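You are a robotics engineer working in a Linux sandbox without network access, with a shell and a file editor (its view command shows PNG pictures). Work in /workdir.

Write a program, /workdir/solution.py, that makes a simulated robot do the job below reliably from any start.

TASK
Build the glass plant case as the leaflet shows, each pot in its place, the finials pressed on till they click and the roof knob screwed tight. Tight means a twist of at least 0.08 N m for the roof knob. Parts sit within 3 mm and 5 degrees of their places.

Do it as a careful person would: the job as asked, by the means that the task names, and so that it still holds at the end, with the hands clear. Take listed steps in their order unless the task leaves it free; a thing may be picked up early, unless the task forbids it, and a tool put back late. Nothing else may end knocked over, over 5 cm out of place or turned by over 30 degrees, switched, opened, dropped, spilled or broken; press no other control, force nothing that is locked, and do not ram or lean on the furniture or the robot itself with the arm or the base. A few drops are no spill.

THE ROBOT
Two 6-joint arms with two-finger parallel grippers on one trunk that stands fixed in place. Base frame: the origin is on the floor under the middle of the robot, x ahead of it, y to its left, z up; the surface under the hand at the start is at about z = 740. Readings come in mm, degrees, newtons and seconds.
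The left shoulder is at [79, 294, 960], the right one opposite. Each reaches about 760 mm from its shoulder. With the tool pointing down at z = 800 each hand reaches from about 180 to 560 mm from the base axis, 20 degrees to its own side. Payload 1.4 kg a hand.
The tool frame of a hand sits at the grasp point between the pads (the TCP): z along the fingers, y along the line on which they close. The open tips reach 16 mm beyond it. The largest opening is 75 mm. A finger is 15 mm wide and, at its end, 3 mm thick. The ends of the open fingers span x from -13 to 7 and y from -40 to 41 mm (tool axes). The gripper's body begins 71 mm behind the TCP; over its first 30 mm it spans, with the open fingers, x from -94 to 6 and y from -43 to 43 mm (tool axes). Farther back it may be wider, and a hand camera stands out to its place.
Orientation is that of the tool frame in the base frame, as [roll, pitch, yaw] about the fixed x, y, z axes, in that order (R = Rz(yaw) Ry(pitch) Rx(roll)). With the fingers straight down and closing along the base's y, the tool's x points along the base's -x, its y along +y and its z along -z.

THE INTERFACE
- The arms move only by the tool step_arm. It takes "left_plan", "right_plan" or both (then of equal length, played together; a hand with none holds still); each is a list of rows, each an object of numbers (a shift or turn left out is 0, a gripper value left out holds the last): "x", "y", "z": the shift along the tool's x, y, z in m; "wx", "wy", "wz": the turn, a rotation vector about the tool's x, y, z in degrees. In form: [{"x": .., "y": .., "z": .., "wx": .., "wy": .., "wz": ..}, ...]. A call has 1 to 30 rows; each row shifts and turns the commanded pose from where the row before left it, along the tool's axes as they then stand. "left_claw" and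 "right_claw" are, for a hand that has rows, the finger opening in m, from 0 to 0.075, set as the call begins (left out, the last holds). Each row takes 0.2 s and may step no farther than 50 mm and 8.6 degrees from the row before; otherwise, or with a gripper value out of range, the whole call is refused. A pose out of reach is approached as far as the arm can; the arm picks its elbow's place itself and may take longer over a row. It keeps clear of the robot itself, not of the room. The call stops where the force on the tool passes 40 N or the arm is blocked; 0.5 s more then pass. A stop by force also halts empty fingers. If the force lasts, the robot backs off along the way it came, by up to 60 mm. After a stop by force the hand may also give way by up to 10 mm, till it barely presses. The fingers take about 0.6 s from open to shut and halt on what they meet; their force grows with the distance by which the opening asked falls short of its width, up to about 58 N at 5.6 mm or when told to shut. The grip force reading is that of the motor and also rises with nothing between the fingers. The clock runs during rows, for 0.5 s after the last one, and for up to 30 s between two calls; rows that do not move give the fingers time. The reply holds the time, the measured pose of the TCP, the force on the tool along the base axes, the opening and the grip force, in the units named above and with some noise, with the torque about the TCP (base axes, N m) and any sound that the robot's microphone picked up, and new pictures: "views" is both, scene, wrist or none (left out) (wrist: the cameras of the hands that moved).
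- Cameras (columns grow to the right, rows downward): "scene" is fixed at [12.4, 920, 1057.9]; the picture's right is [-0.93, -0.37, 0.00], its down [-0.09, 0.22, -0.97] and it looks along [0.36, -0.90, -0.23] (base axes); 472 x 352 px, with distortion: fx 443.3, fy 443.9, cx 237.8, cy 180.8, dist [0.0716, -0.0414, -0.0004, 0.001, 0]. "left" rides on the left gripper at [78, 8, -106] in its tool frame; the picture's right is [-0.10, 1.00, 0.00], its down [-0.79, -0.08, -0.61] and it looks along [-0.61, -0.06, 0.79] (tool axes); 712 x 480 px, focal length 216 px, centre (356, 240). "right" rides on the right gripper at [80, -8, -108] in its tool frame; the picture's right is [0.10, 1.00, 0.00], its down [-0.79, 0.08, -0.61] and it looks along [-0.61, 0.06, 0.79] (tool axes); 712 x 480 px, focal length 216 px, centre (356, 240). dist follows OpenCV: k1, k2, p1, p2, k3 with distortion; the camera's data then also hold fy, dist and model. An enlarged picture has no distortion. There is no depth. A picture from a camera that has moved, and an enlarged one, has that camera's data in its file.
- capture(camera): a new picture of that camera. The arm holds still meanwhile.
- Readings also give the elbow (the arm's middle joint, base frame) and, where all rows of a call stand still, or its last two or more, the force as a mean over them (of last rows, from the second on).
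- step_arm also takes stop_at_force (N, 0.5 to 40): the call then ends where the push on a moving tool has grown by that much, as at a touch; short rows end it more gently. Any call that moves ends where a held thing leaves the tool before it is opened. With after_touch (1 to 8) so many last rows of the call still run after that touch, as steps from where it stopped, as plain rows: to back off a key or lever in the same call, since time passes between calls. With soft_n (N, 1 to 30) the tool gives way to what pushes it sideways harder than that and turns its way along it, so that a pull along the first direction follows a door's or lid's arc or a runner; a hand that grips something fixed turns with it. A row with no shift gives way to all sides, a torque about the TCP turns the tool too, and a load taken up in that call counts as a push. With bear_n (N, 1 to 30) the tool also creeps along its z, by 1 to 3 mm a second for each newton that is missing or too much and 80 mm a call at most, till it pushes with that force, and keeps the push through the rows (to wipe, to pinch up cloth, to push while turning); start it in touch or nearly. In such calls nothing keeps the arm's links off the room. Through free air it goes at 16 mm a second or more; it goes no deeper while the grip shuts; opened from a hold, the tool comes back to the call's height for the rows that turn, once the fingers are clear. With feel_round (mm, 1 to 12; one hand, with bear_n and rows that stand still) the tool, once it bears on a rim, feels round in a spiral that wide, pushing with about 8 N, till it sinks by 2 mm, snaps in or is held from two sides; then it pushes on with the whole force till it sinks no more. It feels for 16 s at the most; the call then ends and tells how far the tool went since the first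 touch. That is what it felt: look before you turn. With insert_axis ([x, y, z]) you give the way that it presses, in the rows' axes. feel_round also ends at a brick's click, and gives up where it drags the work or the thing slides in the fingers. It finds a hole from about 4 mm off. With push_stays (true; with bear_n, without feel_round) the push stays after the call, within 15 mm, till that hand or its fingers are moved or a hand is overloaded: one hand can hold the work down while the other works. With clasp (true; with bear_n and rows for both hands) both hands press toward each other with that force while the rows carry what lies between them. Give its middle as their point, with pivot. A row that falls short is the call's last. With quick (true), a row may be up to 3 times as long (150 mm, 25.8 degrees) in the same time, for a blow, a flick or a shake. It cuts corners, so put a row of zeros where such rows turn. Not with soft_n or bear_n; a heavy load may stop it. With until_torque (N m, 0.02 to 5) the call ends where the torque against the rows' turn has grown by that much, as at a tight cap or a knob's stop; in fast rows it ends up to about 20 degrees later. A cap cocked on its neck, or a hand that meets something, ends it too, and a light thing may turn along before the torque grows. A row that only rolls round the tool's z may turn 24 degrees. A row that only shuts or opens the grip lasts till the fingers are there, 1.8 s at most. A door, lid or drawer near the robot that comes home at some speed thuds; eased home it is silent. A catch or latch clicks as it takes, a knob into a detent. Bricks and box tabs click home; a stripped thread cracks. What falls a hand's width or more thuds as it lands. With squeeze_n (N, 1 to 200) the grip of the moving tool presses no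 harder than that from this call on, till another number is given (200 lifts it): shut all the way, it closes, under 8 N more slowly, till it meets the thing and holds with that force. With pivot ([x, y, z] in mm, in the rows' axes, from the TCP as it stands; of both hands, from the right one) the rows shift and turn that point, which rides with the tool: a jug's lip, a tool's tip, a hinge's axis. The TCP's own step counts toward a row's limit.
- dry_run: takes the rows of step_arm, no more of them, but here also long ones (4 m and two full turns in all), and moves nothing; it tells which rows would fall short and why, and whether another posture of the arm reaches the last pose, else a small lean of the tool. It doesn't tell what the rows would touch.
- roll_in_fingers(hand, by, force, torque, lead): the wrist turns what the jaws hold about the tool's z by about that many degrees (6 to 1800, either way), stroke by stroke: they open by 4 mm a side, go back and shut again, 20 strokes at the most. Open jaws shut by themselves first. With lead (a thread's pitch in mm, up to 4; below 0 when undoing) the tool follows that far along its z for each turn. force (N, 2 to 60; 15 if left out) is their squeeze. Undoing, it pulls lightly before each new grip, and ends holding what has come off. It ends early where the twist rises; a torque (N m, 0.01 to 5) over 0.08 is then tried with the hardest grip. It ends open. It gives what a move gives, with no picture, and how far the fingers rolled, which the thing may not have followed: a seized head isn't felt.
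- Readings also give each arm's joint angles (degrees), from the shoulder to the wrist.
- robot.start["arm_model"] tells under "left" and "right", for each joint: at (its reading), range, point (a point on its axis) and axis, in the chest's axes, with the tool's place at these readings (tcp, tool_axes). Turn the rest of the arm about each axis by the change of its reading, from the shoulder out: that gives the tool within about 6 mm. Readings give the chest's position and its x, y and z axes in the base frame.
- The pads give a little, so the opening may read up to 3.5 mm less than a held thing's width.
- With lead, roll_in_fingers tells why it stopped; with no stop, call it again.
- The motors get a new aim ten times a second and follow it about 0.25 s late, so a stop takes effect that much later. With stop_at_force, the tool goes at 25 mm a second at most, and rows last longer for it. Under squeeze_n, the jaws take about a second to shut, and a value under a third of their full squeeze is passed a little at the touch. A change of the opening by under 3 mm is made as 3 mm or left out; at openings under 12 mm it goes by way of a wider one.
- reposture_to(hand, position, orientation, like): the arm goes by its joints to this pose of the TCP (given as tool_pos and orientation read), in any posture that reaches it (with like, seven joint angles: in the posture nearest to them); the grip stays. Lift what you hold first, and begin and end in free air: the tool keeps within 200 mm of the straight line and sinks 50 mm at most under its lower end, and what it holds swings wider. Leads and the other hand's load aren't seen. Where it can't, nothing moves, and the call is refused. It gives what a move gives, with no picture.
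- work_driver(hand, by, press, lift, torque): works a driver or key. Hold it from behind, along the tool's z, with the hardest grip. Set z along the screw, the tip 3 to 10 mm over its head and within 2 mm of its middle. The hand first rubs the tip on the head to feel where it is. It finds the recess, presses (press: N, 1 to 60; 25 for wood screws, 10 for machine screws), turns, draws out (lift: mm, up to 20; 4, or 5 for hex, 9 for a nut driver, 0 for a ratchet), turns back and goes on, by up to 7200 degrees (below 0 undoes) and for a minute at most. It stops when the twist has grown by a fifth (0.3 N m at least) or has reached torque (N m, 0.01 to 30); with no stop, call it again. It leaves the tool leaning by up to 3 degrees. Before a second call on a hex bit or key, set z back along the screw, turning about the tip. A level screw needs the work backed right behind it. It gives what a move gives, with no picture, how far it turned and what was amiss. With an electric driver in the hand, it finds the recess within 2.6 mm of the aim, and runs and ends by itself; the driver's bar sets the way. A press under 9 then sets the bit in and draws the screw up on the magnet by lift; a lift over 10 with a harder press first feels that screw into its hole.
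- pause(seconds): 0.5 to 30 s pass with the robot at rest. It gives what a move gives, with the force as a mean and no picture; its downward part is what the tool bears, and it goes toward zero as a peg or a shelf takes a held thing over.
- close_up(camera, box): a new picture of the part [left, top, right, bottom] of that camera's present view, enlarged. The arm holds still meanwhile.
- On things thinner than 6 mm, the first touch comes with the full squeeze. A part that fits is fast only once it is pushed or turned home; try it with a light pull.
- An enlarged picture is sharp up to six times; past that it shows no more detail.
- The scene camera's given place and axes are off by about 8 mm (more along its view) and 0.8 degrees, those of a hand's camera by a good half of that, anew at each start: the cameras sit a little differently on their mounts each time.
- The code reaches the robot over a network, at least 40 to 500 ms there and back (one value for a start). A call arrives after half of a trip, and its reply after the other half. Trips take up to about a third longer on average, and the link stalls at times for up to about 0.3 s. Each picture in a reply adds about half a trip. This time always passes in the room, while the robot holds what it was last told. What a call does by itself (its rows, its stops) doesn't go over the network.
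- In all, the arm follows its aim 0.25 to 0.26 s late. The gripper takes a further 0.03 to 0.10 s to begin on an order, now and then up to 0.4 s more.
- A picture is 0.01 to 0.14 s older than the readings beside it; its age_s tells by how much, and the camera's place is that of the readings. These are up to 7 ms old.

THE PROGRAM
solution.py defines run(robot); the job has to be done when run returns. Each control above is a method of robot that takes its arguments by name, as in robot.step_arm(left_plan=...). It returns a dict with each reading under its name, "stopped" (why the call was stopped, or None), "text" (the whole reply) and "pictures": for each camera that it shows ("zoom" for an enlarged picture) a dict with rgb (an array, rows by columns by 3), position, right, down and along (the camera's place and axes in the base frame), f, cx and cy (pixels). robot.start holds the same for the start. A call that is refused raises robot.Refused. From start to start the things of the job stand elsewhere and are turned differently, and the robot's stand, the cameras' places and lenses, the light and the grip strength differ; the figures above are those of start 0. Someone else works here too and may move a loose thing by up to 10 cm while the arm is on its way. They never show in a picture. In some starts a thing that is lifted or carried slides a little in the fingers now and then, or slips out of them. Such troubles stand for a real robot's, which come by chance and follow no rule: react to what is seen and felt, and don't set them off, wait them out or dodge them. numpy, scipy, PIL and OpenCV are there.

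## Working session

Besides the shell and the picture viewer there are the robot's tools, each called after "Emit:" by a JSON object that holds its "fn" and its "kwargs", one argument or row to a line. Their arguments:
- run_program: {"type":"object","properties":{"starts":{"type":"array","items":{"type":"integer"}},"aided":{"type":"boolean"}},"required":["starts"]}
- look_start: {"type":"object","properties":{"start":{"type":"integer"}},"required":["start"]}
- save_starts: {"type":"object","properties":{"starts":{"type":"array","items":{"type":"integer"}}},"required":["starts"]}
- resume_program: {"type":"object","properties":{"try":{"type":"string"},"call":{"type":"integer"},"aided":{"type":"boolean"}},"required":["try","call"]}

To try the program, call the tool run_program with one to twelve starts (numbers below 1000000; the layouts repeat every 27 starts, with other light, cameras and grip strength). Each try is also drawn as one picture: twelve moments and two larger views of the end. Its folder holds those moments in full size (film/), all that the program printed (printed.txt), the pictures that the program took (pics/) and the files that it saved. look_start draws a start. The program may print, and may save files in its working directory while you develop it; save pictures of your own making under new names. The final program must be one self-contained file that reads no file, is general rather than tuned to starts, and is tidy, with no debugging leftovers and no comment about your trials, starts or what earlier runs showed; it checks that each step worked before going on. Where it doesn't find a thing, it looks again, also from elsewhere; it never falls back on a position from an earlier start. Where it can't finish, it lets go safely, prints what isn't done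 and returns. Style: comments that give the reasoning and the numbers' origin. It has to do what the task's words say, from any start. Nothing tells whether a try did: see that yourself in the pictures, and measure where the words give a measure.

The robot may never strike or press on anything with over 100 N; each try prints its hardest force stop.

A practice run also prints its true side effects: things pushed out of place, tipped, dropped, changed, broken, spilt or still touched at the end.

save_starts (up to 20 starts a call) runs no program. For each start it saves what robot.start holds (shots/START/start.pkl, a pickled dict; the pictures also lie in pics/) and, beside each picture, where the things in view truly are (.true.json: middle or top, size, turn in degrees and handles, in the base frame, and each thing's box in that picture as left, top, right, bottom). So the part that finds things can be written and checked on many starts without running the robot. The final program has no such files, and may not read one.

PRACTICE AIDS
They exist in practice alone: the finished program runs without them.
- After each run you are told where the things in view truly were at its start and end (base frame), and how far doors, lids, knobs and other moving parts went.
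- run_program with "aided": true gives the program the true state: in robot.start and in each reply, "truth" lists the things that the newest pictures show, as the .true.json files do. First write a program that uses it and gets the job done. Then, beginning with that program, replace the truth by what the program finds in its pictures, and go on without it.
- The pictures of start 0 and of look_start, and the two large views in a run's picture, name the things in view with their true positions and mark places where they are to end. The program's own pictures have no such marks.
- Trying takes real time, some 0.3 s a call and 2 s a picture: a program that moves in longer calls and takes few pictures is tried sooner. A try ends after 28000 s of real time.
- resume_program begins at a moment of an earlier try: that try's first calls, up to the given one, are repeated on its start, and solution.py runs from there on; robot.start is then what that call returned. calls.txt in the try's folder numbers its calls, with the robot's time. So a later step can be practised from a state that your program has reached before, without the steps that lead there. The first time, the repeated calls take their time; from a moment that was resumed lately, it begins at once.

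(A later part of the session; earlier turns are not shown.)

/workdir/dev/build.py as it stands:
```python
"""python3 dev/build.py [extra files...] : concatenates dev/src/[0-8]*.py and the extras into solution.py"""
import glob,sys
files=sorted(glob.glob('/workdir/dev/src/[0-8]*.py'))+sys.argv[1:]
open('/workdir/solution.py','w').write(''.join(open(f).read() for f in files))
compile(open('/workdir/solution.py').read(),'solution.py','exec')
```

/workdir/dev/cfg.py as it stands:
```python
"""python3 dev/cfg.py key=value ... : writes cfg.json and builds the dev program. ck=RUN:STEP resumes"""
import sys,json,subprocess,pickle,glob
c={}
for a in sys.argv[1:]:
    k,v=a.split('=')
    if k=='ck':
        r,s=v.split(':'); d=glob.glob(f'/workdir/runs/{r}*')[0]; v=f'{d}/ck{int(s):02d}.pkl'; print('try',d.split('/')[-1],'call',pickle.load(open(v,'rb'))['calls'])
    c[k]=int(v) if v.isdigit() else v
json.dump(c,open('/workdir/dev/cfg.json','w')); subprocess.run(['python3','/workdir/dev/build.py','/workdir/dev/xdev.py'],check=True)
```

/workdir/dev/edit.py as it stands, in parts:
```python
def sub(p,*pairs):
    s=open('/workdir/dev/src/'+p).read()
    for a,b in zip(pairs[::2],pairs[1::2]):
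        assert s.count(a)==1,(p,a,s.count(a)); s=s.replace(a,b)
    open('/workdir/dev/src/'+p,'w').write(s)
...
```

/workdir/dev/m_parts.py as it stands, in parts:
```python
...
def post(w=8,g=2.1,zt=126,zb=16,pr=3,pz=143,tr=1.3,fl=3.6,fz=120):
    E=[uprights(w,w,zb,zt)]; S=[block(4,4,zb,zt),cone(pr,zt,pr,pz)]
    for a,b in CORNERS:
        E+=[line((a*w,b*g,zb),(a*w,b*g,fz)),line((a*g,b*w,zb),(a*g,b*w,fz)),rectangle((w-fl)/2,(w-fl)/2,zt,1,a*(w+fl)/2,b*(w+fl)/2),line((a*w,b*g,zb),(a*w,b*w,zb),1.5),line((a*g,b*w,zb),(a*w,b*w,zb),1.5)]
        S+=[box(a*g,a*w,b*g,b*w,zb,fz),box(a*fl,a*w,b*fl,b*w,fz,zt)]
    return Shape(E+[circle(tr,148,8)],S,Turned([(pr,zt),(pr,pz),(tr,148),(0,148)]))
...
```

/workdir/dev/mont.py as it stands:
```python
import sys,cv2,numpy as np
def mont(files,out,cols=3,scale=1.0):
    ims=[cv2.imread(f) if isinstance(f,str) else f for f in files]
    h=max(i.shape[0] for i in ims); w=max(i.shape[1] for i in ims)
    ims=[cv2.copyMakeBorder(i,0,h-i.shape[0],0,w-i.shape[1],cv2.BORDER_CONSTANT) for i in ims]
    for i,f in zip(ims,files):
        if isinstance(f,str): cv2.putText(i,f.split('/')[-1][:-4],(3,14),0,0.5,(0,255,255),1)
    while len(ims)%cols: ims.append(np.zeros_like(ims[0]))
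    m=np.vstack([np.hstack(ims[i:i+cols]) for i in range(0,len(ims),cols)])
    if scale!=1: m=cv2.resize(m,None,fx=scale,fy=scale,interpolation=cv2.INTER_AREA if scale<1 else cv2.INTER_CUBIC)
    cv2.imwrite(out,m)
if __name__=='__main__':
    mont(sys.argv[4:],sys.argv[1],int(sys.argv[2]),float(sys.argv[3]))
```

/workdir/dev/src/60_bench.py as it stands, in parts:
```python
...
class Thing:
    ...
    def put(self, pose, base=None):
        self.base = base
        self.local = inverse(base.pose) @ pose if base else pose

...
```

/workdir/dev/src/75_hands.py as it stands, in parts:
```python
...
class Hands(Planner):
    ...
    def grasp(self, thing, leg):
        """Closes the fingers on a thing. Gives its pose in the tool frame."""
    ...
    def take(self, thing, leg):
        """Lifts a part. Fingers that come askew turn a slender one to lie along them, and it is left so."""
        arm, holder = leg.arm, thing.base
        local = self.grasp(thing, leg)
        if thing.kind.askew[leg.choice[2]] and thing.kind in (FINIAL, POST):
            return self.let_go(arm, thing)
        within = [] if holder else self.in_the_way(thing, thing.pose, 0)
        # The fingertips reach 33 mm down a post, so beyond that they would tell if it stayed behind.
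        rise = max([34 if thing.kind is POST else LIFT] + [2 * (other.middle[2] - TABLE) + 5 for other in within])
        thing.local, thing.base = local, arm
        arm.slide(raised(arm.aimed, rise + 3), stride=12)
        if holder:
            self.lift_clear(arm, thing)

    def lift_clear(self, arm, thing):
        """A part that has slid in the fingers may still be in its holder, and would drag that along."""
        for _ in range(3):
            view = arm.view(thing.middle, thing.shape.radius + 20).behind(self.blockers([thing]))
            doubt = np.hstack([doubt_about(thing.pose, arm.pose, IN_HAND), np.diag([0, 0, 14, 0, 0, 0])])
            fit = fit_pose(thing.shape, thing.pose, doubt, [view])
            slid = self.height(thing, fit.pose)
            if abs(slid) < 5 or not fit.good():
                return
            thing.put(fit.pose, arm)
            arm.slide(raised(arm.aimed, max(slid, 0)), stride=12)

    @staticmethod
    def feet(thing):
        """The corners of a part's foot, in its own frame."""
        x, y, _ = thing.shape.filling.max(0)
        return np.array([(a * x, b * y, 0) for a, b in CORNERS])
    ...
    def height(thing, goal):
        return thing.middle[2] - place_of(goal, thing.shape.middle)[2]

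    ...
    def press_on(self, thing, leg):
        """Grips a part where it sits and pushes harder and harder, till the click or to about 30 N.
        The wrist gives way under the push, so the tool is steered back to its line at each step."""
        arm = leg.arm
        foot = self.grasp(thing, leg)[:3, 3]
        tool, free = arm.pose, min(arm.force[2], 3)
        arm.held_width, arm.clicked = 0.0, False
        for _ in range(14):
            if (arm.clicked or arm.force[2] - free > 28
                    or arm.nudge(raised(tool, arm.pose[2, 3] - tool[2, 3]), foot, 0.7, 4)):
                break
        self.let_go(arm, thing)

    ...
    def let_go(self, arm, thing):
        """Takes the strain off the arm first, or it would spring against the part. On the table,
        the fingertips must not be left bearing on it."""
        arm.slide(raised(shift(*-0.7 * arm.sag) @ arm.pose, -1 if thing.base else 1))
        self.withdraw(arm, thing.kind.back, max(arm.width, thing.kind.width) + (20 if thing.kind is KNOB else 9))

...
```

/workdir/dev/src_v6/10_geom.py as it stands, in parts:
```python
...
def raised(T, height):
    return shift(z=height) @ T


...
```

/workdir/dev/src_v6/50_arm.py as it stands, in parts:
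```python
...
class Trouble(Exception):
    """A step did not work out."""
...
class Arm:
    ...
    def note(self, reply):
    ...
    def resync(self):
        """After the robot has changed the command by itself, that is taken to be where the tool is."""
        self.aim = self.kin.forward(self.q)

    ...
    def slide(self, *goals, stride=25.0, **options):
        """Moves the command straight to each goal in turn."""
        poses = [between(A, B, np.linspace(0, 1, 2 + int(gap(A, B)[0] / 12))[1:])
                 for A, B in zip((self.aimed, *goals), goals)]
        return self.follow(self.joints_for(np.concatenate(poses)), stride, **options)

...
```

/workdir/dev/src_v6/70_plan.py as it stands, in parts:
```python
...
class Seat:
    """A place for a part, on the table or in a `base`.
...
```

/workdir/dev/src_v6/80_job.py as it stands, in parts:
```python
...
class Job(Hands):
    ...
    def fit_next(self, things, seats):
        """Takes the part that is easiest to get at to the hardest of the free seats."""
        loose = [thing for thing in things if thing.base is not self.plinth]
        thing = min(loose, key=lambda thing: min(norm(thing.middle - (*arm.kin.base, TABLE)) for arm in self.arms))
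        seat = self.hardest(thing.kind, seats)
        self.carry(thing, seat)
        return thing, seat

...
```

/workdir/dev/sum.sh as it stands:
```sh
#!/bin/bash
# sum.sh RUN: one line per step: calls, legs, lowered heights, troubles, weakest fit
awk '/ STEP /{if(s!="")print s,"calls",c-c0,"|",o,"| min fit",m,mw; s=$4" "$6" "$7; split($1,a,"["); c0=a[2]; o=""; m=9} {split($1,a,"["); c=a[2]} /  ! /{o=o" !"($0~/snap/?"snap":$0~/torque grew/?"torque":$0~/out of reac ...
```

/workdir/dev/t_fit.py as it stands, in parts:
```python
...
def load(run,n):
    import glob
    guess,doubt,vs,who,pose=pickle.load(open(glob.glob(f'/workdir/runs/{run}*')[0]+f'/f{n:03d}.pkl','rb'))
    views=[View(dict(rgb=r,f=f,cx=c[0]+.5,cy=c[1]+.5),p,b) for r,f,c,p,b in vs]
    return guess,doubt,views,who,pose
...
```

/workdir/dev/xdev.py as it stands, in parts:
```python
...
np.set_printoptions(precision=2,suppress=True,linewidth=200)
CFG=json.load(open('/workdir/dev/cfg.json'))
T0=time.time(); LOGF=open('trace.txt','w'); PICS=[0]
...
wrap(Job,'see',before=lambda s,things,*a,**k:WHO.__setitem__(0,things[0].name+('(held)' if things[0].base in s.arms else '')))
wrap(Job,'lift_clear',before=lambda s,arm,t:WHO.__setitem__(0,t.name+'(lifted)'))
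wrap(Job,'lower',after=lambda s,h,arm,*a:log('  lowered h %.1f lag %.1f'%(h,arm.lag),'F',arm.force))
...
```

View /workdir/runs/049_start29/film.png

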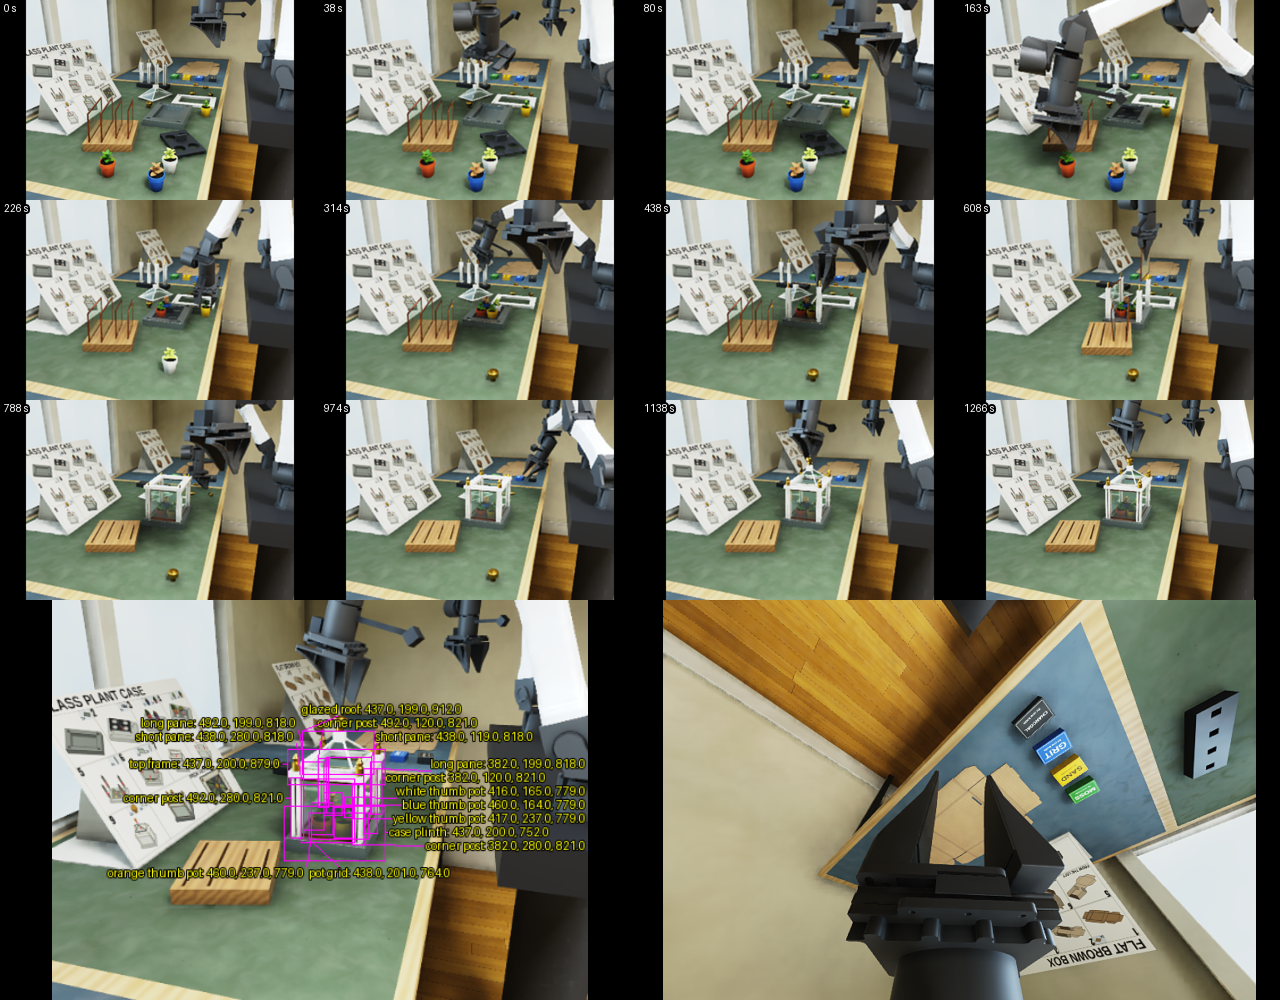

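```bash
cd /workdir/dev; cat > /tmp/e.py <<'E'
import sys; sys.path.insert(0,'/workdir/dev')
from edit import *
sub('75_hands.py','arm, holder = leg.arm, thing.base\n','arm, home = leg.arm, Seat(thing.local, thing.base)\n',
'within = [] if holder else','within = [] if home.base else',
'''        if holder:
            self.lift_clear(arm, thing)

    def lift_clear(self, arm, thing):''','''        if home.base:
            self.lift_clear(arm, thing, home)

    def lift_clear(self, arm, thing, home):''',
'''            thing.put(fit.pose, arm)
            arm.slide(raised(arm.aimed, max(slid, 0)), stride=12)
''','''            thing.put(fit.pose, arm)
            if self.height(thing, home.pose) < 11:  # still well inside, so it can be gripped anew
                thing.put(home.pose, home.base)
                self.let_go(arm, thing)
                raise Trouble("the %s slid in the fingers" % thing.name)
            arm.slide(raised(arm.aimed, max(slid, 0)), stride=12)
''','''        arm = leg.arm
        foot = self.grasp(thing, leg)[:3, 3]
        tool, free = arm.pose, min(arm.force[2], 3)
        arm.held_width, arm.clicked = 0.0, False
''','''        arm = leg.arm
        arm.clicked = False
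        foot = self.grasp(thing, leg)[:3, 3]
        tool, free = arm.pose, min(arm.force[2], 3)
        arm.held_width = 0.0
''')
E
python3 /tmp/e.py; sed -i "s/before=lambda s,arm,t:WHO/before=lambda s,arm,t,h:WHO/" xdev.py; python3 cfg.py ck=047_start29:8 halt=14 until=9
```

```text
try 047_start29 call 171
```

Emit:
{"fn": "resume_program", "kwargs": {
  "try": "047_start29",
  "call": 171
}}

```text
start 29: the program ran to its end; ended at 366 s after 43 calls; force stops 0; side effects: none; picture: runs/050_start29/film.png
truly, at the start (base frame, mm): case plinth middle [437.0, 200.0, 752.0], turned -90.0 degrees; pot grid middle [346.0, 400.0, 758.0], turned -54.0 degrees; orange thumb pot middle [488.0, 594.0, 773.0], turned -161.0 degrees; blue thumb pot middle [360.0, 608.0, 773.0], turned -65.0 degrees; yellow thumb pot middle [306.0, 146.0, 773.0], turned -19.0 degrees; white thumb pot middle [347.0, 537.0, 773.0], turned 36.0 degrees; corner post middle [559.0, -174.0, 819.0], turned -97.0 degrees; corner post middle [605.0, -180.0, 819.0], turned -97.0 degrees; corner post middle [651.0, -186.0, 819.0], turned -97.0 degrees; corner post middle [696.0, -192.0, 819.0], turned -97.0 degrees; short pane middle [510.0, 401.0, 799.0], turned -75.0 degrees; short pane middle [544.0, 410.0, 799.0], turned -75.0 degrees; long pane middle [579.0, 419.0, 799.0], turned -75.0 degrees; long pane middle [614.0, 429.0, 799.0], turned -75.0 degrees; top frame middle [373.0, -6.0, 745.0], turned -179.0 degrees; glazed roof middle [561.0, -19.0, 775.0], turned -116.0 degrees
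truly, at the end (base frame, mm): case plinth middle [437.0, 200.0, 752.0], turned -90.0 degrees; pot grid middle [438.0, 201.0, 764.0], turned -90.0 degrees; orange thumb pot middle [460.0, 237.0, 779.0], turned -161.0 degrees; blue thumb pot middle [460.0, 164.0, 779.0], turned 179.0 degrees; yellow thumb pot middle [417.0, 237.0, 779.0], turned 43.0 degrees; white thumb pot middle [416.0, 165.0, 779.0], turned 126.0 degrees; corner post middle [492.0, 280.0, 821.0], turned 0.0 degrees; corner post middle [605.0, -180.0, 819.0], turned -97.0 degrees; corner post middle [651.0, -186.0, 819.0], turned -97.0 degrees; corner post middle [696.0, -192.0, 819.0], turned -97.0 degrees; short pane middle [510.0, 401.0, 799.0], turned -75.0 degrees; short pane middle [544.0, 410.0, 799.0], turned -75.0 degrees; long pane middle [579.0, 419.0, 799.0], turned -75.0 degrees; long pane middle [614.0, 429.0, 799.0], turned -75.0 degrees; top frame middle [373.0, -6.0, 745.0], turned -179.0 degrees; glazed roof middle [561.0, -19.0, 775.0], turned -116.0 degrees
reached step 9 calls 214 real 57 cpu 3
```

```bash
cd /workdir/dev; grep -v "fit#" ../runs/050*/trace.txt | cut -c1-150; grep -h "lifted" ../runs/050*/trace.txt | cut -c1-150; python3 cfg.py halt=14
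```

```text
[0 1s] begin 06:38:30
[171 1s] STEP 8 the posts
[171 1s]  leg post right from [ 558. -174.  857.] lean 24 to [383. 122. 859.] lean 24 plinth
[174 6s]   look [ 626. -183.  751.]
[174 6s]     judge post stand 0.88 [ 628.02 -182.52  741.52] [0.33 0.33 0.33]
[190 29s]   lowered h -0.5 lag 4.6 F [1.3 1.  8. ]
[193 32s]  leg post left from [383. 122. 859.] lean 12 to [492. 282. 859.] lean 12 plinth
[196 36s]   look [437. 202. 752.]
[196 36s]     judge plinth 0.97 [437.39 201.79 739.41] [0.33 0.33 0.33]
[211 54s]   lowered h 0.8 lag 6.7 F [-2.1 -0.2 11.7]
[214 57s] STEP 9 the posts
[181 15s]    fit#2 post(lifted) sh 0.83 n 166 su 1.5 d [ 0.97 -1.44  0.11 -0.8  -0.16 -0.14] sd [0.36 0.11 0.38 0.07 0.29 0.41]
[204 44s]    fit#9 post(lifted) sh 0.73 n 148 su 0.4 d [-0.33  0.39 -0.84  0.17  0.08 -0.03] sd [0.11 0.39 0.54 0.27 0.07 0.4 ]
```

```bash
cd /workdir/dev; cat > /tmp/x.py <<'E'
arm=job.arms[1]; arm.note(arm.robot.robot.start); arm.resync(); arm.parked=False; arm.held_width=arm.width
import glob
tr=pickle.load(open(glob.glob('/workdir/runs/047_start29')[0]+'/tr0181.pkl','rb'))
i=next(i for i,t in enumerate(tr['things']) if t[2] and t[2][0]=='arm'); post=job.things[i]
job.arms[0].aim,job.arms[0].q,job.arms[0].parked=tr['arms'][0][1],tr['arms'][0][2],True
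home=Seat(post.local,post.base); post.local,post.base=tr['things'][i][1],arm
try: job.lift_clear(arm,post,home)
except Trouble: pass
job.fit_next(job.posts,job.sockets)
E
python3 cfg.py ck=047_start29:8 halt=14 extra=/tmp/x.py
```

```text
try 047_start29 call 171
```

Emit:
{"fn": "resume_program", "kwargs": {
  "try": "047_start29",
  "call": 180
}}

```text
start 29: the program ran to its end; ended at 393 s after 53 calls; force stops 0; side effects: none; picture: runs/051_start29/film.png
truly, at the start (base frame, mm): case plinth middle [437.0, 200.0, 752.0], turned -90.0 degrees; pot grid middle [346.0, 400.0, 758.0], turned -54.0 degrees; orange thumb pot middle [488.0, 594.0, 773.0], turned -161.0 degrees; blue thumb pot middle [360.0, 608.0, 773.0], turned -65.0 degrees; yellow thumb pot middle [306.0, 146.0, 773.0], turned -19.0 degrees; white thumb pot middle [347.0, 537.0, 773.0], turned 36.0 degrees; corner post middle [559.0, -174.0, 819.0], turned -97.0 degrees; corner post middle [605.0, -180.0, 819.0], turned -97.0 degrees; corner post middle [651.0, -186.0, 819.0], turned -97.0 degrees; corner post middle [696.0, -192.0, 819.0], turned -97.0 degrees; short pane middle [510.0, 401.0, 799.0], turned -75.0 degrees; short pane middle [544.0, 410.0, 799.0], turned -75.0 degrees; long pane middle [579.0, 419.0, 799.0], turned -75.0 degrees; long pane middle [614.0, 429.0, 799.0], turned -75.0 degrees; top frame middle [373.0, -6.0, 745.0], turned -179.0 degrees; glazed roof middle [561.0, -19.0, 775.0], turned -116.0 degrees
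truly, at the end (base frame, mm): case plinth middle [437.0, 200.0, 752.0], turned -90.0 degrees; pot grid middle [438.0, 201.0, 764.0], turned -90.0 degrees; orange thumb pot middle [460.0, 237.0, 779.0], turned -161.0 degrees; blue thumb pot middle [460.0, 164.0, 779.0], turned 179.0 degrees; yellow thumb pot middle [417.0, 237.0, 779.0], turned 43.0 degrees; white thumb pot middle [416.0, 165.0, 779.0], turned 126.0 degrees; corner post middle [492.0, 280.0, 821.0], turned 0.0 degrees; corner post middle [605.0, -180.0, 819.0], turned -97.0 degrees; corner post middle [651.0, -186.0, 819.0], turned -97.0 degrees; corner post middle [696.0, -192.0, 819.0], turned -97.0 degrees; short pane middle [510.0, 401.0, 799.0], turned -75.0 degrees; short pane middle [544.0, 410.0, 799.0], turned -75.0 degrees; long pane middle [579.0, 419.0, 799.0], turned -75.0 degrees; long pane middle [614.0, 429.0, 799.0], turned -75.0 degrees; top frame middle [373.0, -6.0, 745.0], turned -179.0 degrees; glazed roof middle [561.0, -19.0, 775.0], turned -116.0 degrees
reached step 8 calls 224 real 64 cpu 4
```

```bash
cd /workdir/dev; grep -v "fit#" ../runs/051*/trace.txt | cut -c1-150; grep -h "lifted" ../runs/051*/trace.txt | cut -c1-150; python3 cfg.py halt=14
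```

```text
[0 1s] begin 06:40:12
[171 1s] STEP 8 the posts
[174 5s]   TROUBLE the post slid in the fingers
[174 5s]  leg post right from [ 558. -174.  857.] lean 24 to [383. 122. 859.] lean 24 plinth
[176 7s]   look [ 626. -183.  751.]
[176 7s]     judge post stand 0.86 [ 628.91 -184.12  742.2 ] [0.33 0.33 0.33]
[194 29s]   lowered h -1.1 lag 6.9 F [-2.3 -2.9  9.1]
[197 33s]  leg post left from [383. 122. 859.] lean 12 to [492. 282. 859.] lean 12 plinth
[200 37s]   look [437. 202. 752.]
[200 37s]     judge plinth 0.98 [437.25 202.32 739.41] [0.33 0.33 0.33]
[221 61s]   lowered h 1.5 lag 5.3 F [ 3.8 -0.2 10.5]
[172 2s]    fit#1 post(lifted) sh 0.89 n 189 su 2.9 d [  0.64  -2.59 -26.9   -1.25  -0.91  -0.08] sd [0.3  0.12 0.54 0.07 0.27 0.38]
[185 16s]    fit#3 post(lifted) sh 0.75 n 150 su 0.7 d [ 1.31 -0.15 -0.35 -0.11 -0.34 -0.05] sd [0.38 0.12 0.37 0.07 0.31 0.44]
[207 44s]    fit#12 post(lifted) sh 0.63 n 137 su 2.0 d [ -1.89   0.84 -22.65   0.34   0.6    0.19] sd [0.14 0.47 0.71 0.33 0.08 0.41]
[209 47s]    fit#13 post(lifted) sh 0.68 n 154 su 0.9 d [ 1.52 -0.25  0.15 -0.12 -0.8   0.37] sd [0.11 0.37 0.64 0.24 0.07 0.38]
```

Emit:
{"fn": "run_program", "kwargs": {
  "starts": [44,47]
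}}

```text
start 44: the program ran to its end; ended at 1132 s after 668 calls; force stops 0; side effects: none; picture: runs/052_start44/film.png
truly, at the start (base frame, mm): case plinth middle [360.0, 42.0, 752.0], turned -101.0 degrees; pot grid middle [264.0, 245.0, 758.0], turned -87.0 degrees; orange thumb pot middle [221.0, 121.0, 773.0], turned 92.0 degrees; blue thumb pot middle [584.0, 462.0, 773.0], turned 129.0 degrees; yellow thumb pot middle [380.0, 324.0, 773.0], turned 175.0 degrees; white thumb pot middle [290.0, 390.0, 773.0], turned -100.0 degrees; corner post middle [465.0, -279.0, 819.0], turned -87.0 degrees; corner post middle [511.0, -276.0, 819.0], turned -87.0 degrees; corner post middle [557.0, -274.0, 819.0], turned -87.0 degrees; corner post middle [603.0, -272.0, 819.0], turned -87.0 degrees; short pane middle [446.0, 328.0, 799.0], turned -95.0 degrees; short pane middle [482.0, 325.0, 799.0], turned -95.0 degrees; long pane middle [518.0, 321.0, 799.0], turned -95.0 degrees; long pane middle [553.0, 318.0, 799.0], turned -95.0 degrees; top frame middle [345.0, -227.0, 745.0], turned -91.0 degrees; glazed roof middle [539.0, -137.0, 775.0], turned 91.0 degrees
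truly, at the end (base frame, mm): case plinth middle [360.0, 42.0, 752.0], turned -101.0 degrees; pot grid middle [361.0, 42.0, 764.0], turned -100.0 degrees; orange thumb pot middle [389.0, 73.0, 779.0], turned -67.0 degrees; blue thumb pot middle [377.0, 2.0, 779.0], turned 63.0 degrees; yellow thumb pot middle [346.0, 80.0, 779.0], turned 64.0 degrees; white thumb pot middle [332.0, 10.0, 779.0], turned 57.0 degrees; corner post middle [429.0, 110.0, 821.0], turned -11.0 degrees; corner post middle [321.0, 131.0, 821.0], turned -10.0 degrees; corner post middle [399.0, -47.0, 821.0], turned -11.0 degrees; corner post middle [291.0, -26.0, 821.0], turned -11.0 degrees; short pane middle [376.0, 120.0, 818.0], turned 169.0 degrees; short pane middle [345.0, -37.0, 818.0], turned 169.0 degrees; long pane middle [306.0, 53.0, 818.0], turned 79.0 degrees; long pane middle [415.0, 32.0, 818.0], turned 79.0 degrees; top frame middle [360.0, 42.0, 879.0], turned -101.0 degrees; glazed roof middle [360.0, 42.0, 912.0], turned 78.0 degrees
reached step 24 calls 668 real 963 cpu 75

start 47: the program ran to its end; ended at 1369 s after 699 calls; force stops 0; side effects: none; picture: runs/052_start47/film.png
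truly, at the start (base frame, mm): case plinth middle [357.0, -69.0, 752.0], turned -168.0 degrees; pot grid middle [273.0, 131.0, 758.0], turned -89.0 degrees; orange thumb pot middle [190.0, 199.0, 773.0], turned -98.0 degrees; blue thumb pot middle [295.0, 290.0, 773.0], turned -7.0 degrees; yellow thumb pot middle [540.0, 81.0, 773.0], turned 177.0 degrees; white thumb pot middle [382.0, 428.0, 773.0], turned 46.0 degrees; corner post middle [385.0, -392.0, 819.0], turned -104.0 degrees; corner post middle [430.0, -403.0, 819.0], turned -104.0 degrees; corner post middle [474.0, -414.0, 819.0], turned -104.0 degrees; corner post middle [519.0, -425.0, 819.0], turned -104.0 degrees; short pane middle [374.0, 222.0, 799.0], turned -92.0 degrees; short pane middle [410.0, 221.0, 799.0], turned -92.0 degrees; long pane middle [446.0, 220.0, 799.0], turned -92.0 degrees; long pane middle [482.0, 219.0, 799.0], turned -92.0 degrees; top frame middle [252.0, -272.0, 745.0], turned -92.0 degrees; glazed roof middle [474.0, -257.0, 775.0], turned 11.0 degrees
truly, at the end (base frame, mm): case plinth middle [330.0, -36.0, 752.0], turned 180.0 degrees; pot grid middle [330.0, -37.0, 764.0], turned 179.0 degrees; orange thumb pot middle [294.0, -14.0, 779.0], turned 143.0 degrees; blue thumb pot middle [366.0, -15.0, 779.0], turned -35.0 degrees; yellow thumb pot middle [294.0, -59.0, 779.0], turned 59.0 degrees; white thumb pot middle [365.0, -60.0, 779.0], turned -104.0 degrees; corner post middle [410.0, 18.0, 821.0], turned -90.0 degrees; corner post middle [409.0, -92.0, 821.0], turned -91.0 degrees; corner post middle [250.0, 20.0, 821.0], turned -1.0 degrees; corner post middle [249.0, -90.0, 821.0], turned -1.0 degrees; short pane middle [250.0, -35.0, 818.0],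 turned -91.0 degrees; short pane middle [410.0, -37.0, 818.0], turned -91.0 degrees; long pane middle [331.0, 19.0, 818.0], turned -1.0 degrees; long pane middle [330.0, -91.0, 818.0], turned -1.0 degrees; top frame middle [330.0, -36.0, 879.0], turned -1.0 degrees; glazed roof middle [330.0, -36.0, 912.0], turned -2.0 degrees
reached step 24 calls 699 real 1113 cpu 83
```

```bash
cd /workdir/dev; ./sum.sh 052_start44 | cut -c1-150; ./sum.sh 052_start47 | cut -c1-150; grep -h "lifted" ../runs/052*/trace.txt | awk '{print $4,$6,$8,$10,$11,$12,$13,$14,$15}' | tr '\n' ';'; python3 mont.py /tmp/m.png 2 0.62 ../runs/052_start44/film.png ../runs/052_start47/film.png
```

```text
0 the parts calls 66 | | min fit 9 
1 the plinth calls 0 | | min fit 9 
2 grid calls 24 | L -1.7 | min fit 0.82 grid(held)
3 orange pot calls 19 | L -0.6 | min fit 0.68 pot(held)
4 blue pot calls 21 | L -2.6 | min fit 0.82 pot(held)
5 yellow pot calls 25 | L [ the yellow pot is not where it was expected] L L -0.7 | min fit 0.10 pot
6 white pot calls 19 | L -1.0 | min fit 0.78 pot
7 posts calls 0 | | min fit 9 pot
8 posts calls 26 | L -0.9 | min fit 0.79 post(held)
9 posts calls 21 | L 0.1 | min fit 0.80 post(held)
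10 posts calls 19 | L -1.8 | min fit 0.73 post(held)
11 posts calls 24 | L -0.3 | min fit 0.81 post
12 panes calls 33 | L -3.9 | min fit 0.71 pane(lifted)
13 panes calls 33 | L 2.1 | min fit 0.77 plinth
14 panes calls 31 | L -2.1 | min fit 0.83 pane(lifted)
15 panes calls 29 | L -1.5 | min fit 0.75 pane(lifted)
16 frame calls 0 | | min fit 9 pane(lifted)
17 frame calls 25 | L -1.0 | min fit 0.86 frame(held)
18 finials calls 51 | L -1.8 L 0.2 L !snap | min fit 0.62 finial(held)
19 finials calls 42 | L -1.8 L 1.3 L !snap | min fit 0.64 finial(held)
20 finials calls 27 | L 0.7 L !snap | min fit 0.81 frame
21 finials calls 27 | L 2.5 L !snap | min fit 0.84 finial(held)
22 roof calls 23 | L -0.7 | min fit 0.62 roof(held)
23 knob calls 72 | L -0.1 !reach !torque | min fit 0.64 frame
24 
0 the parts calls 66 | | min fit 9 
1 the plinth calls 19 | L | min fit 0.98 plinth
2 grid calls 23 | L -2.2 | min fit 0.86 grid(held)
3 orange pot calls 19 | L -2.1 | min fit 0.83 pot(held)
4 blue pot calls 18 | L -0.6 | min fit 0.76 pot
5 yellow pot calls 19 | L -0.8 | min fit 0.84 pot
6 white pot calls 24 | L -0.9 | min fit 0.80 pot(held)
7 posts calls 0 | | min fit 9 pot(held)
8 posts calls 27 | L 16.7 -0.5 | min fit 0.81 post
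9 posts calls 20 | L -0.6 | min fit 0.81 post(lifted)
10 posts calls 21 | L -0.9 | min fit 0.79 post(lifted)
11 posts calls 20 | L -0.2 | min fit 0.79 post(lifted)
12 panes calls 35 | L -1.3 | min fit 0.81 pane(held)
13 panes calls 29 | L 2.4 | min fit 0.85 pane(lifted)
14 panes calls 30 | L -1.7 | min fit 0.76 pane
15 panes calls 30 | L -0.8 | min fit 0.79 pane
16 frame calls 0 | | min fit 9 pane
17 frame calls 22 | L -1.8 | min fit 0.77 post
18 finials calls 30 | L 0.3 L !snap | min fit 0.75 frame
19 finials calls 24 | L 2.5 L !snap | min fit 0.76 finial
20 finials calls 56 | L -1.4 L [ the finial is not where it was expected] L -1.4 L 2.4 L !snap | min fit 0.00 finial(held)
21 finials calls 43 | L 1.3 L L 1.9 L !snap | min fit 0.64 finial(held)
22 roof calls 23 | L -0.6 | min fit 0.76 roof
23 knob calls 90 | L -0.7 L -1.1 !reach !torque !torque | min fit 0.76 knob(held)
24 
post(lifted) 0.82 164 1.5 d [-0.81 1.39 -1.44 0.8;post(lifted) 0.86 178 1.0 d [ 0.27 0.72 -1.14;post(lifted) 0.85 181 1.1 d [ 0.59 -0.67 -3.36;post(lifted) 0.88 179 1.6 d [ 0.85 1.14 -1.46;pane(lifted) 0.71 137 0.7 d [-0.03 1.03 3.5 0.36;pane(lifted) 0.81 148 0.5 d [-0.2 -0.57 1.67 -0.2;pane(lifted) 0.83 130 0.4 d [ 0.09 -0.67 1.33;pane(lifted) 0.75 117 0.8 d [-0.45 0.38 0.94 -0.08;post(lifted) 0.83 166 1.3 d [ 0.79 1.25 -0.34;post(lifted) 0.81 164 1.8 d [-0.03 2.16 -0.69 1.09;post(lifted) 0.79 157 1.2 d [ 0.87 1.19 -0.16;post(lifted) 0.79 161 1.0 d [ 0.74 -0.08 0.85;pane(lifted) 0.89 161 0.4 d [-0.1 0.52 -0.33 0.48;pane(lifted) 0.85 152 0.4 d [ 0.12 0.39 -0.1;pane(lifted) 0.84 135 0.3 d [ 0.14 -0.09 0.52;pane(lifted) 0.84 134 0.2 d [ 0.02 -0.09 1.1;
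```

View /tmp/m.png

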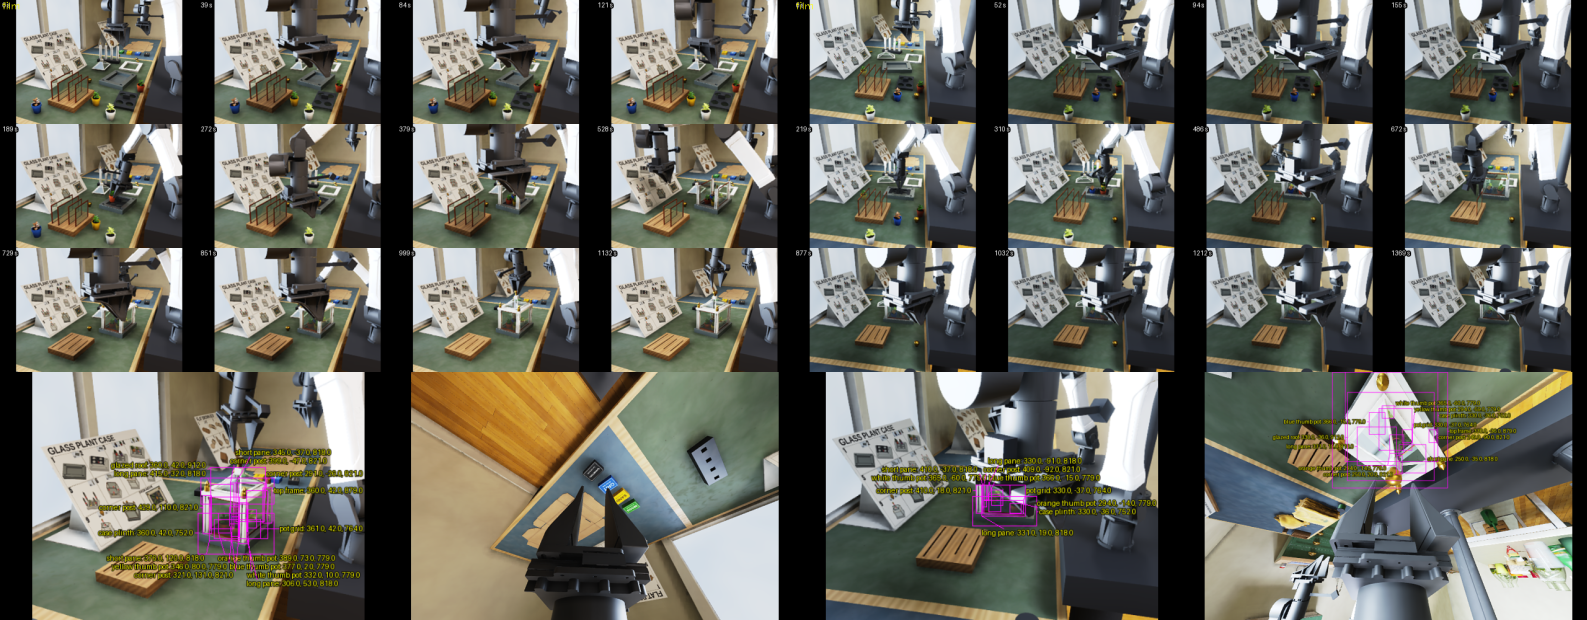

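```bash
cd /workdir/dev; grep -A14 "STEP 5" ../runs/052_start44/trace.txt | cut -c1-170; grep -A42 "STEP 20" ../runs/052_start47/trace.txt | cut -c1-170; grep -A40 "STEP 23" ../runs/052_start47/trace.txt | grep -v fit# | cut -c1-200
```

```text
[130 184s] STEP 5 the yellow pot
[130 184s]  leg yellow pot left from [376. 327. 783.] lean 30 to [341.  84. 789.] lean 30 plinth
[132 186s]   look [381. 324. 759.]
[132 187s]     judge yellow pot 0.91 [380.58 323.97 741.72] [0.51 0.42 0.09]
[134 189s]    fit#13 yellow pot sh 0.10 n 13 su 0.7 d [-0.28  1.17  0.66  0.01 -0.07  0.05] sd [0.63 0.58 0.59 0.32 0.3  1.11]
[134 189s]    fit#14 yellow pot sh 0.15 n 19 su 2.4 d [  3.47 -11.71   9.81  -1.03  -0.48  -0.48] sd [0.65 0.86 0.8  0.74 0.56 3.31]
[134 189s]    fit#15 yellow pot sh 0.25 n 20 su 3.4 d [14.99 11.45 37.74 -2.21 -1.31  1.7 ] sd [1.17 1.04 1.32 0.96 0.55 7.73]
[134 189s]   TROUBLE the yellow pot is not where it was expected
[134 189s]  leg yellow pot left from [380. 321. 783.] lean 15 to [342.  81. 789.] lean 15 plinth
[136 192s]   look [381. 324. 759.]
[136 192s]     judge yellow pot 0.77 [373.72 416.2  742.72] [0.5  0.39 0.09]
[136 192s]     judge yellow pot 0.89 [373.7  417.19 740.88] [0.5  0.39 0.09]
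[136 192s]     judge yellow pot 0.32 [374.68 401.96 754.57] [0.44 0.38 0.16]
[136 192s]     judge yellow pot 0.37 [395.64 381.25 752.11] [0.34 0.37 0.29]
[136 193s]  leg yellow pot left from [374. 415. 783.] lean 15 to [343.  81. 789.] lean 15 plinth
[480 641s] STEP 20 the finials
[480 642s]  leg finial right from [ 477. -551.  759.] lean 20 to [ 269. -269.  759.] lean 20 table
[482 645s]   look [ 476. -548.  747.]
[482 645s]     judge finial 0.84 [ 475.31 -563.07  749.17] [0.33 0.33 0.33]
[484 647s]    fit#78 finial sh 0.72 n 71 su 1.7 d [ 0.48  0.6   2.71 -0.2  -0.13  0.15] sd [0.36 0.09 0.39 0.26 0.28 0.37]
[489 653s]    fit#79 finial(held) sh 0.87 n 53 su 1.1 d [-0.05  0.32  1.12  0.36  0.01 -0.14] sd [0.3  0.15 0.47 0.39 0.47 0.57]
[491 655s]   lowered h -1.4 lag 3.6 F [-1.1  0.  29. ]
[493 658s]  leg finial right from [ 269. -266.  759.] lean 15 to [248.   1. 899.] lean 75 plinth
[495 661s]   look [ 269. -266.  747.]
[495 661s]     judge finial 0.90 [ 267.95 -282.01  747.17] [0.33 0.33 0.33]
[497 663s]    fit#80 finial sh 0.89 n 82 su 0.8 d [-0.86 -0.48  0.98 -0.06  0.09  0.02] sd [0.43 0.09 0.1  0.25 0.32 0.34]
[503 673s]    fit#81 finial(held) sh 0.00 n 0 su 0.0 d [0. 0. 0. 0. 0. 0.] sd None
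[503 673s]    fit#82 finial(held) sh 0.00 n 0 su 0.0 d [0. 0. 0. 0. 0. 0.] sd None
[503 673s]    fit#83 finial(held) sh 0.00 n 0 su 0.0 d [0. 0. 0. 0. 0. 0.] sd None
[503 673s]   TROUBLE the finial is not where it was expected
[505 677s]   look [326. -46. 752.]
[505 677s]     judge plinth 0.95 [327.74 -43.7  739.85] [0.33 0.33 0.33]
[505 678s]  leg finial right from [ 311. -107.  953.] lean 15 to [ 547. -145.  759.] lean 15 table
[508 687s]    fit#84 finial(held) sh 0.91 n 49 su 0.6 d [-0.09 -0.09 -0.38  0.33  0.02  0.22] sd [0.5  0.1  0.12 0.27 0.88 0.58]
[511 690s]   lowered h -1.4 lag 7.6 F [-6.4 -3.2 10.3]
[513 692s]  leg finial right from [ 547. -152.  757.] lean 45 to [240.  17. 906.] lean 45 plinth
[515 694s]   look [ 547. -145.  747.]
[515 694s]     judge finial 0.84 [ 549.08 -128.4   746.25] [0.33 0.33 0.33]
[517 697s]    fit#85 finial sh 0.91 n 78 su 1.3 d [-0.43 -1.26  1.95  0.16  0.04 -0.17] sd [0.18 0.07 0.59 0.25 0.23 0.38]
[524 706s]    fit#86 finial(held) sh 0.93 n 93 su 0.7 d [-0.39  0.39 -0.22  0.15 -0.19  0.06] sd [0.12 0.13 0.55 0.34 0.29 0.58]
[524 706s]    fit#87 frame sh 0.81 n 411 su 1.1 d [-0.26 -0.99  0.21 -0.31  0.21 -0.26] sd [0.04 0.06 0.16 0.07 0.05 0.04]
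[528 712s]   lowered h 2.4 lag 5.0 F [-0.7  2.9  3.6]
[530 718s]  leg finial right from [249.  12. 904.] lean 15 to [249.  12. 904.] lean 15 plinth
[532 721s]    fit#88 finial sh 0.88 n 85 su 1.2 d [ 0.78 -0.31  1.24  0.33  0.44 -0.08] sd [0.08 0.38 0.48 0.47 0.23 1.11]
[536 728s]   ! step_arm None ['heard: snap']
[538 734s] STEP 21 the finials
[538 735s]  leg finial right from [ 626. -371.  758.] lean 35 to [ 555. -333.  758.] lean 35 table
[540 739s]   look [ 631. -372.  747.]
[540 739s]     judge finial 0.90 [ 621.16 -383.17  746.09] [0.33 0.33 0.33]
[542 742s]    fit#89 finial sh 0.90 n 87 su 2.5 d [-1.93 -2.22  2.42 -0.48 -0.01  1.13] sd [0.22 0.39 0.14 0.57 0.28 0.32]
[550 752s]    fit#90 finial(held) sh 0.85 n 66 su 3.6 d [-2.33 -1.01  2.1  -1.79  1.4   0.51] sd [0.19 0.45 0.23 0.49 0.28 1.23]
[552 754s]   lowered h 1.3 lag 6.3 F [-3.8  0.7  8.1]
[554 757s]  leg finial right from [ 556. -323.  757.] lean 50 to [237. -93. 907.] lean 40 plinth
[556 759s]   look [ 559. -331.  747.]
[556 759s]     judge finial 0.87 [ 572.01 -341.16  746.74] [0.33 0.33 0.33]
[556 760s]  leg finial right from [ 565. -320.  757.] lean 50 to [237. -93. 907.] lean 40 plinth
[558 763s]   look [ 567. -327.  747.]
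[558 763s]     judge finial 0.75 [ 570.6  -339.93  744.89] [0.33 0.33 0.33]
[606 829s] STEP 23 the knob
[606 832s]  leg knob left from [217. 253. 765.] lean 38 to [263. 162. 765.] lean 38 table
[609 836s]   look [213. 248. 755.]
[609 837s]     judge knob 0.92 [211.18 250.75 735.1 ] [0.33 0.33 0.33]
[619 846s]   lowered h -0.7 lag 8.0 F [-1.2  0.1  5.8]
[621 848s]  leg knob right from [265. 152. 767.] lean 30 to [329. -49. 971.] lean 30 plinth
[624 853s]   look [262. 155. 755.]
[624 853s]     judge knob 0.98 [263.66 150.6  738.07] [0.33 0.33 0.33]
[640 873s]   lowered h -1.1 lag 3.8 F [ 3.  -0.8 10.3]
[642 877s]   first turn from [ 38.45  12.21  92.93  57.52  61.77 -65.51]
[644 890s]   first turn done, joints [ 52.77  26.83  72.81  85.61 118.05 101.6 ] F [-0.1 -1.5  5.3] Tz 0.06
[646 893s]   ! step_arm None ['right hand out of reach, approached as far as the arm can: row 5 (row 5: joint 4 at its end (1 is at the shoulder); short by 13.0 mm and 0.0 degrees)']
[692 1094s]   ! step_arm stopped in row 10 (right hand): the torque grew by the amount asked; the commanded pose is now the measured one ['stopped in row 10 (right hand): the torque grew by the amount
[696 1105s]   ! step_arm stopped in row 3 (right hand): the torque grew by the amount asked; the commanded pose is now the measured one ['stopped in row 3 (right hand): the torque grew by the amount a
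[699 1113s] STEP 24 end
```

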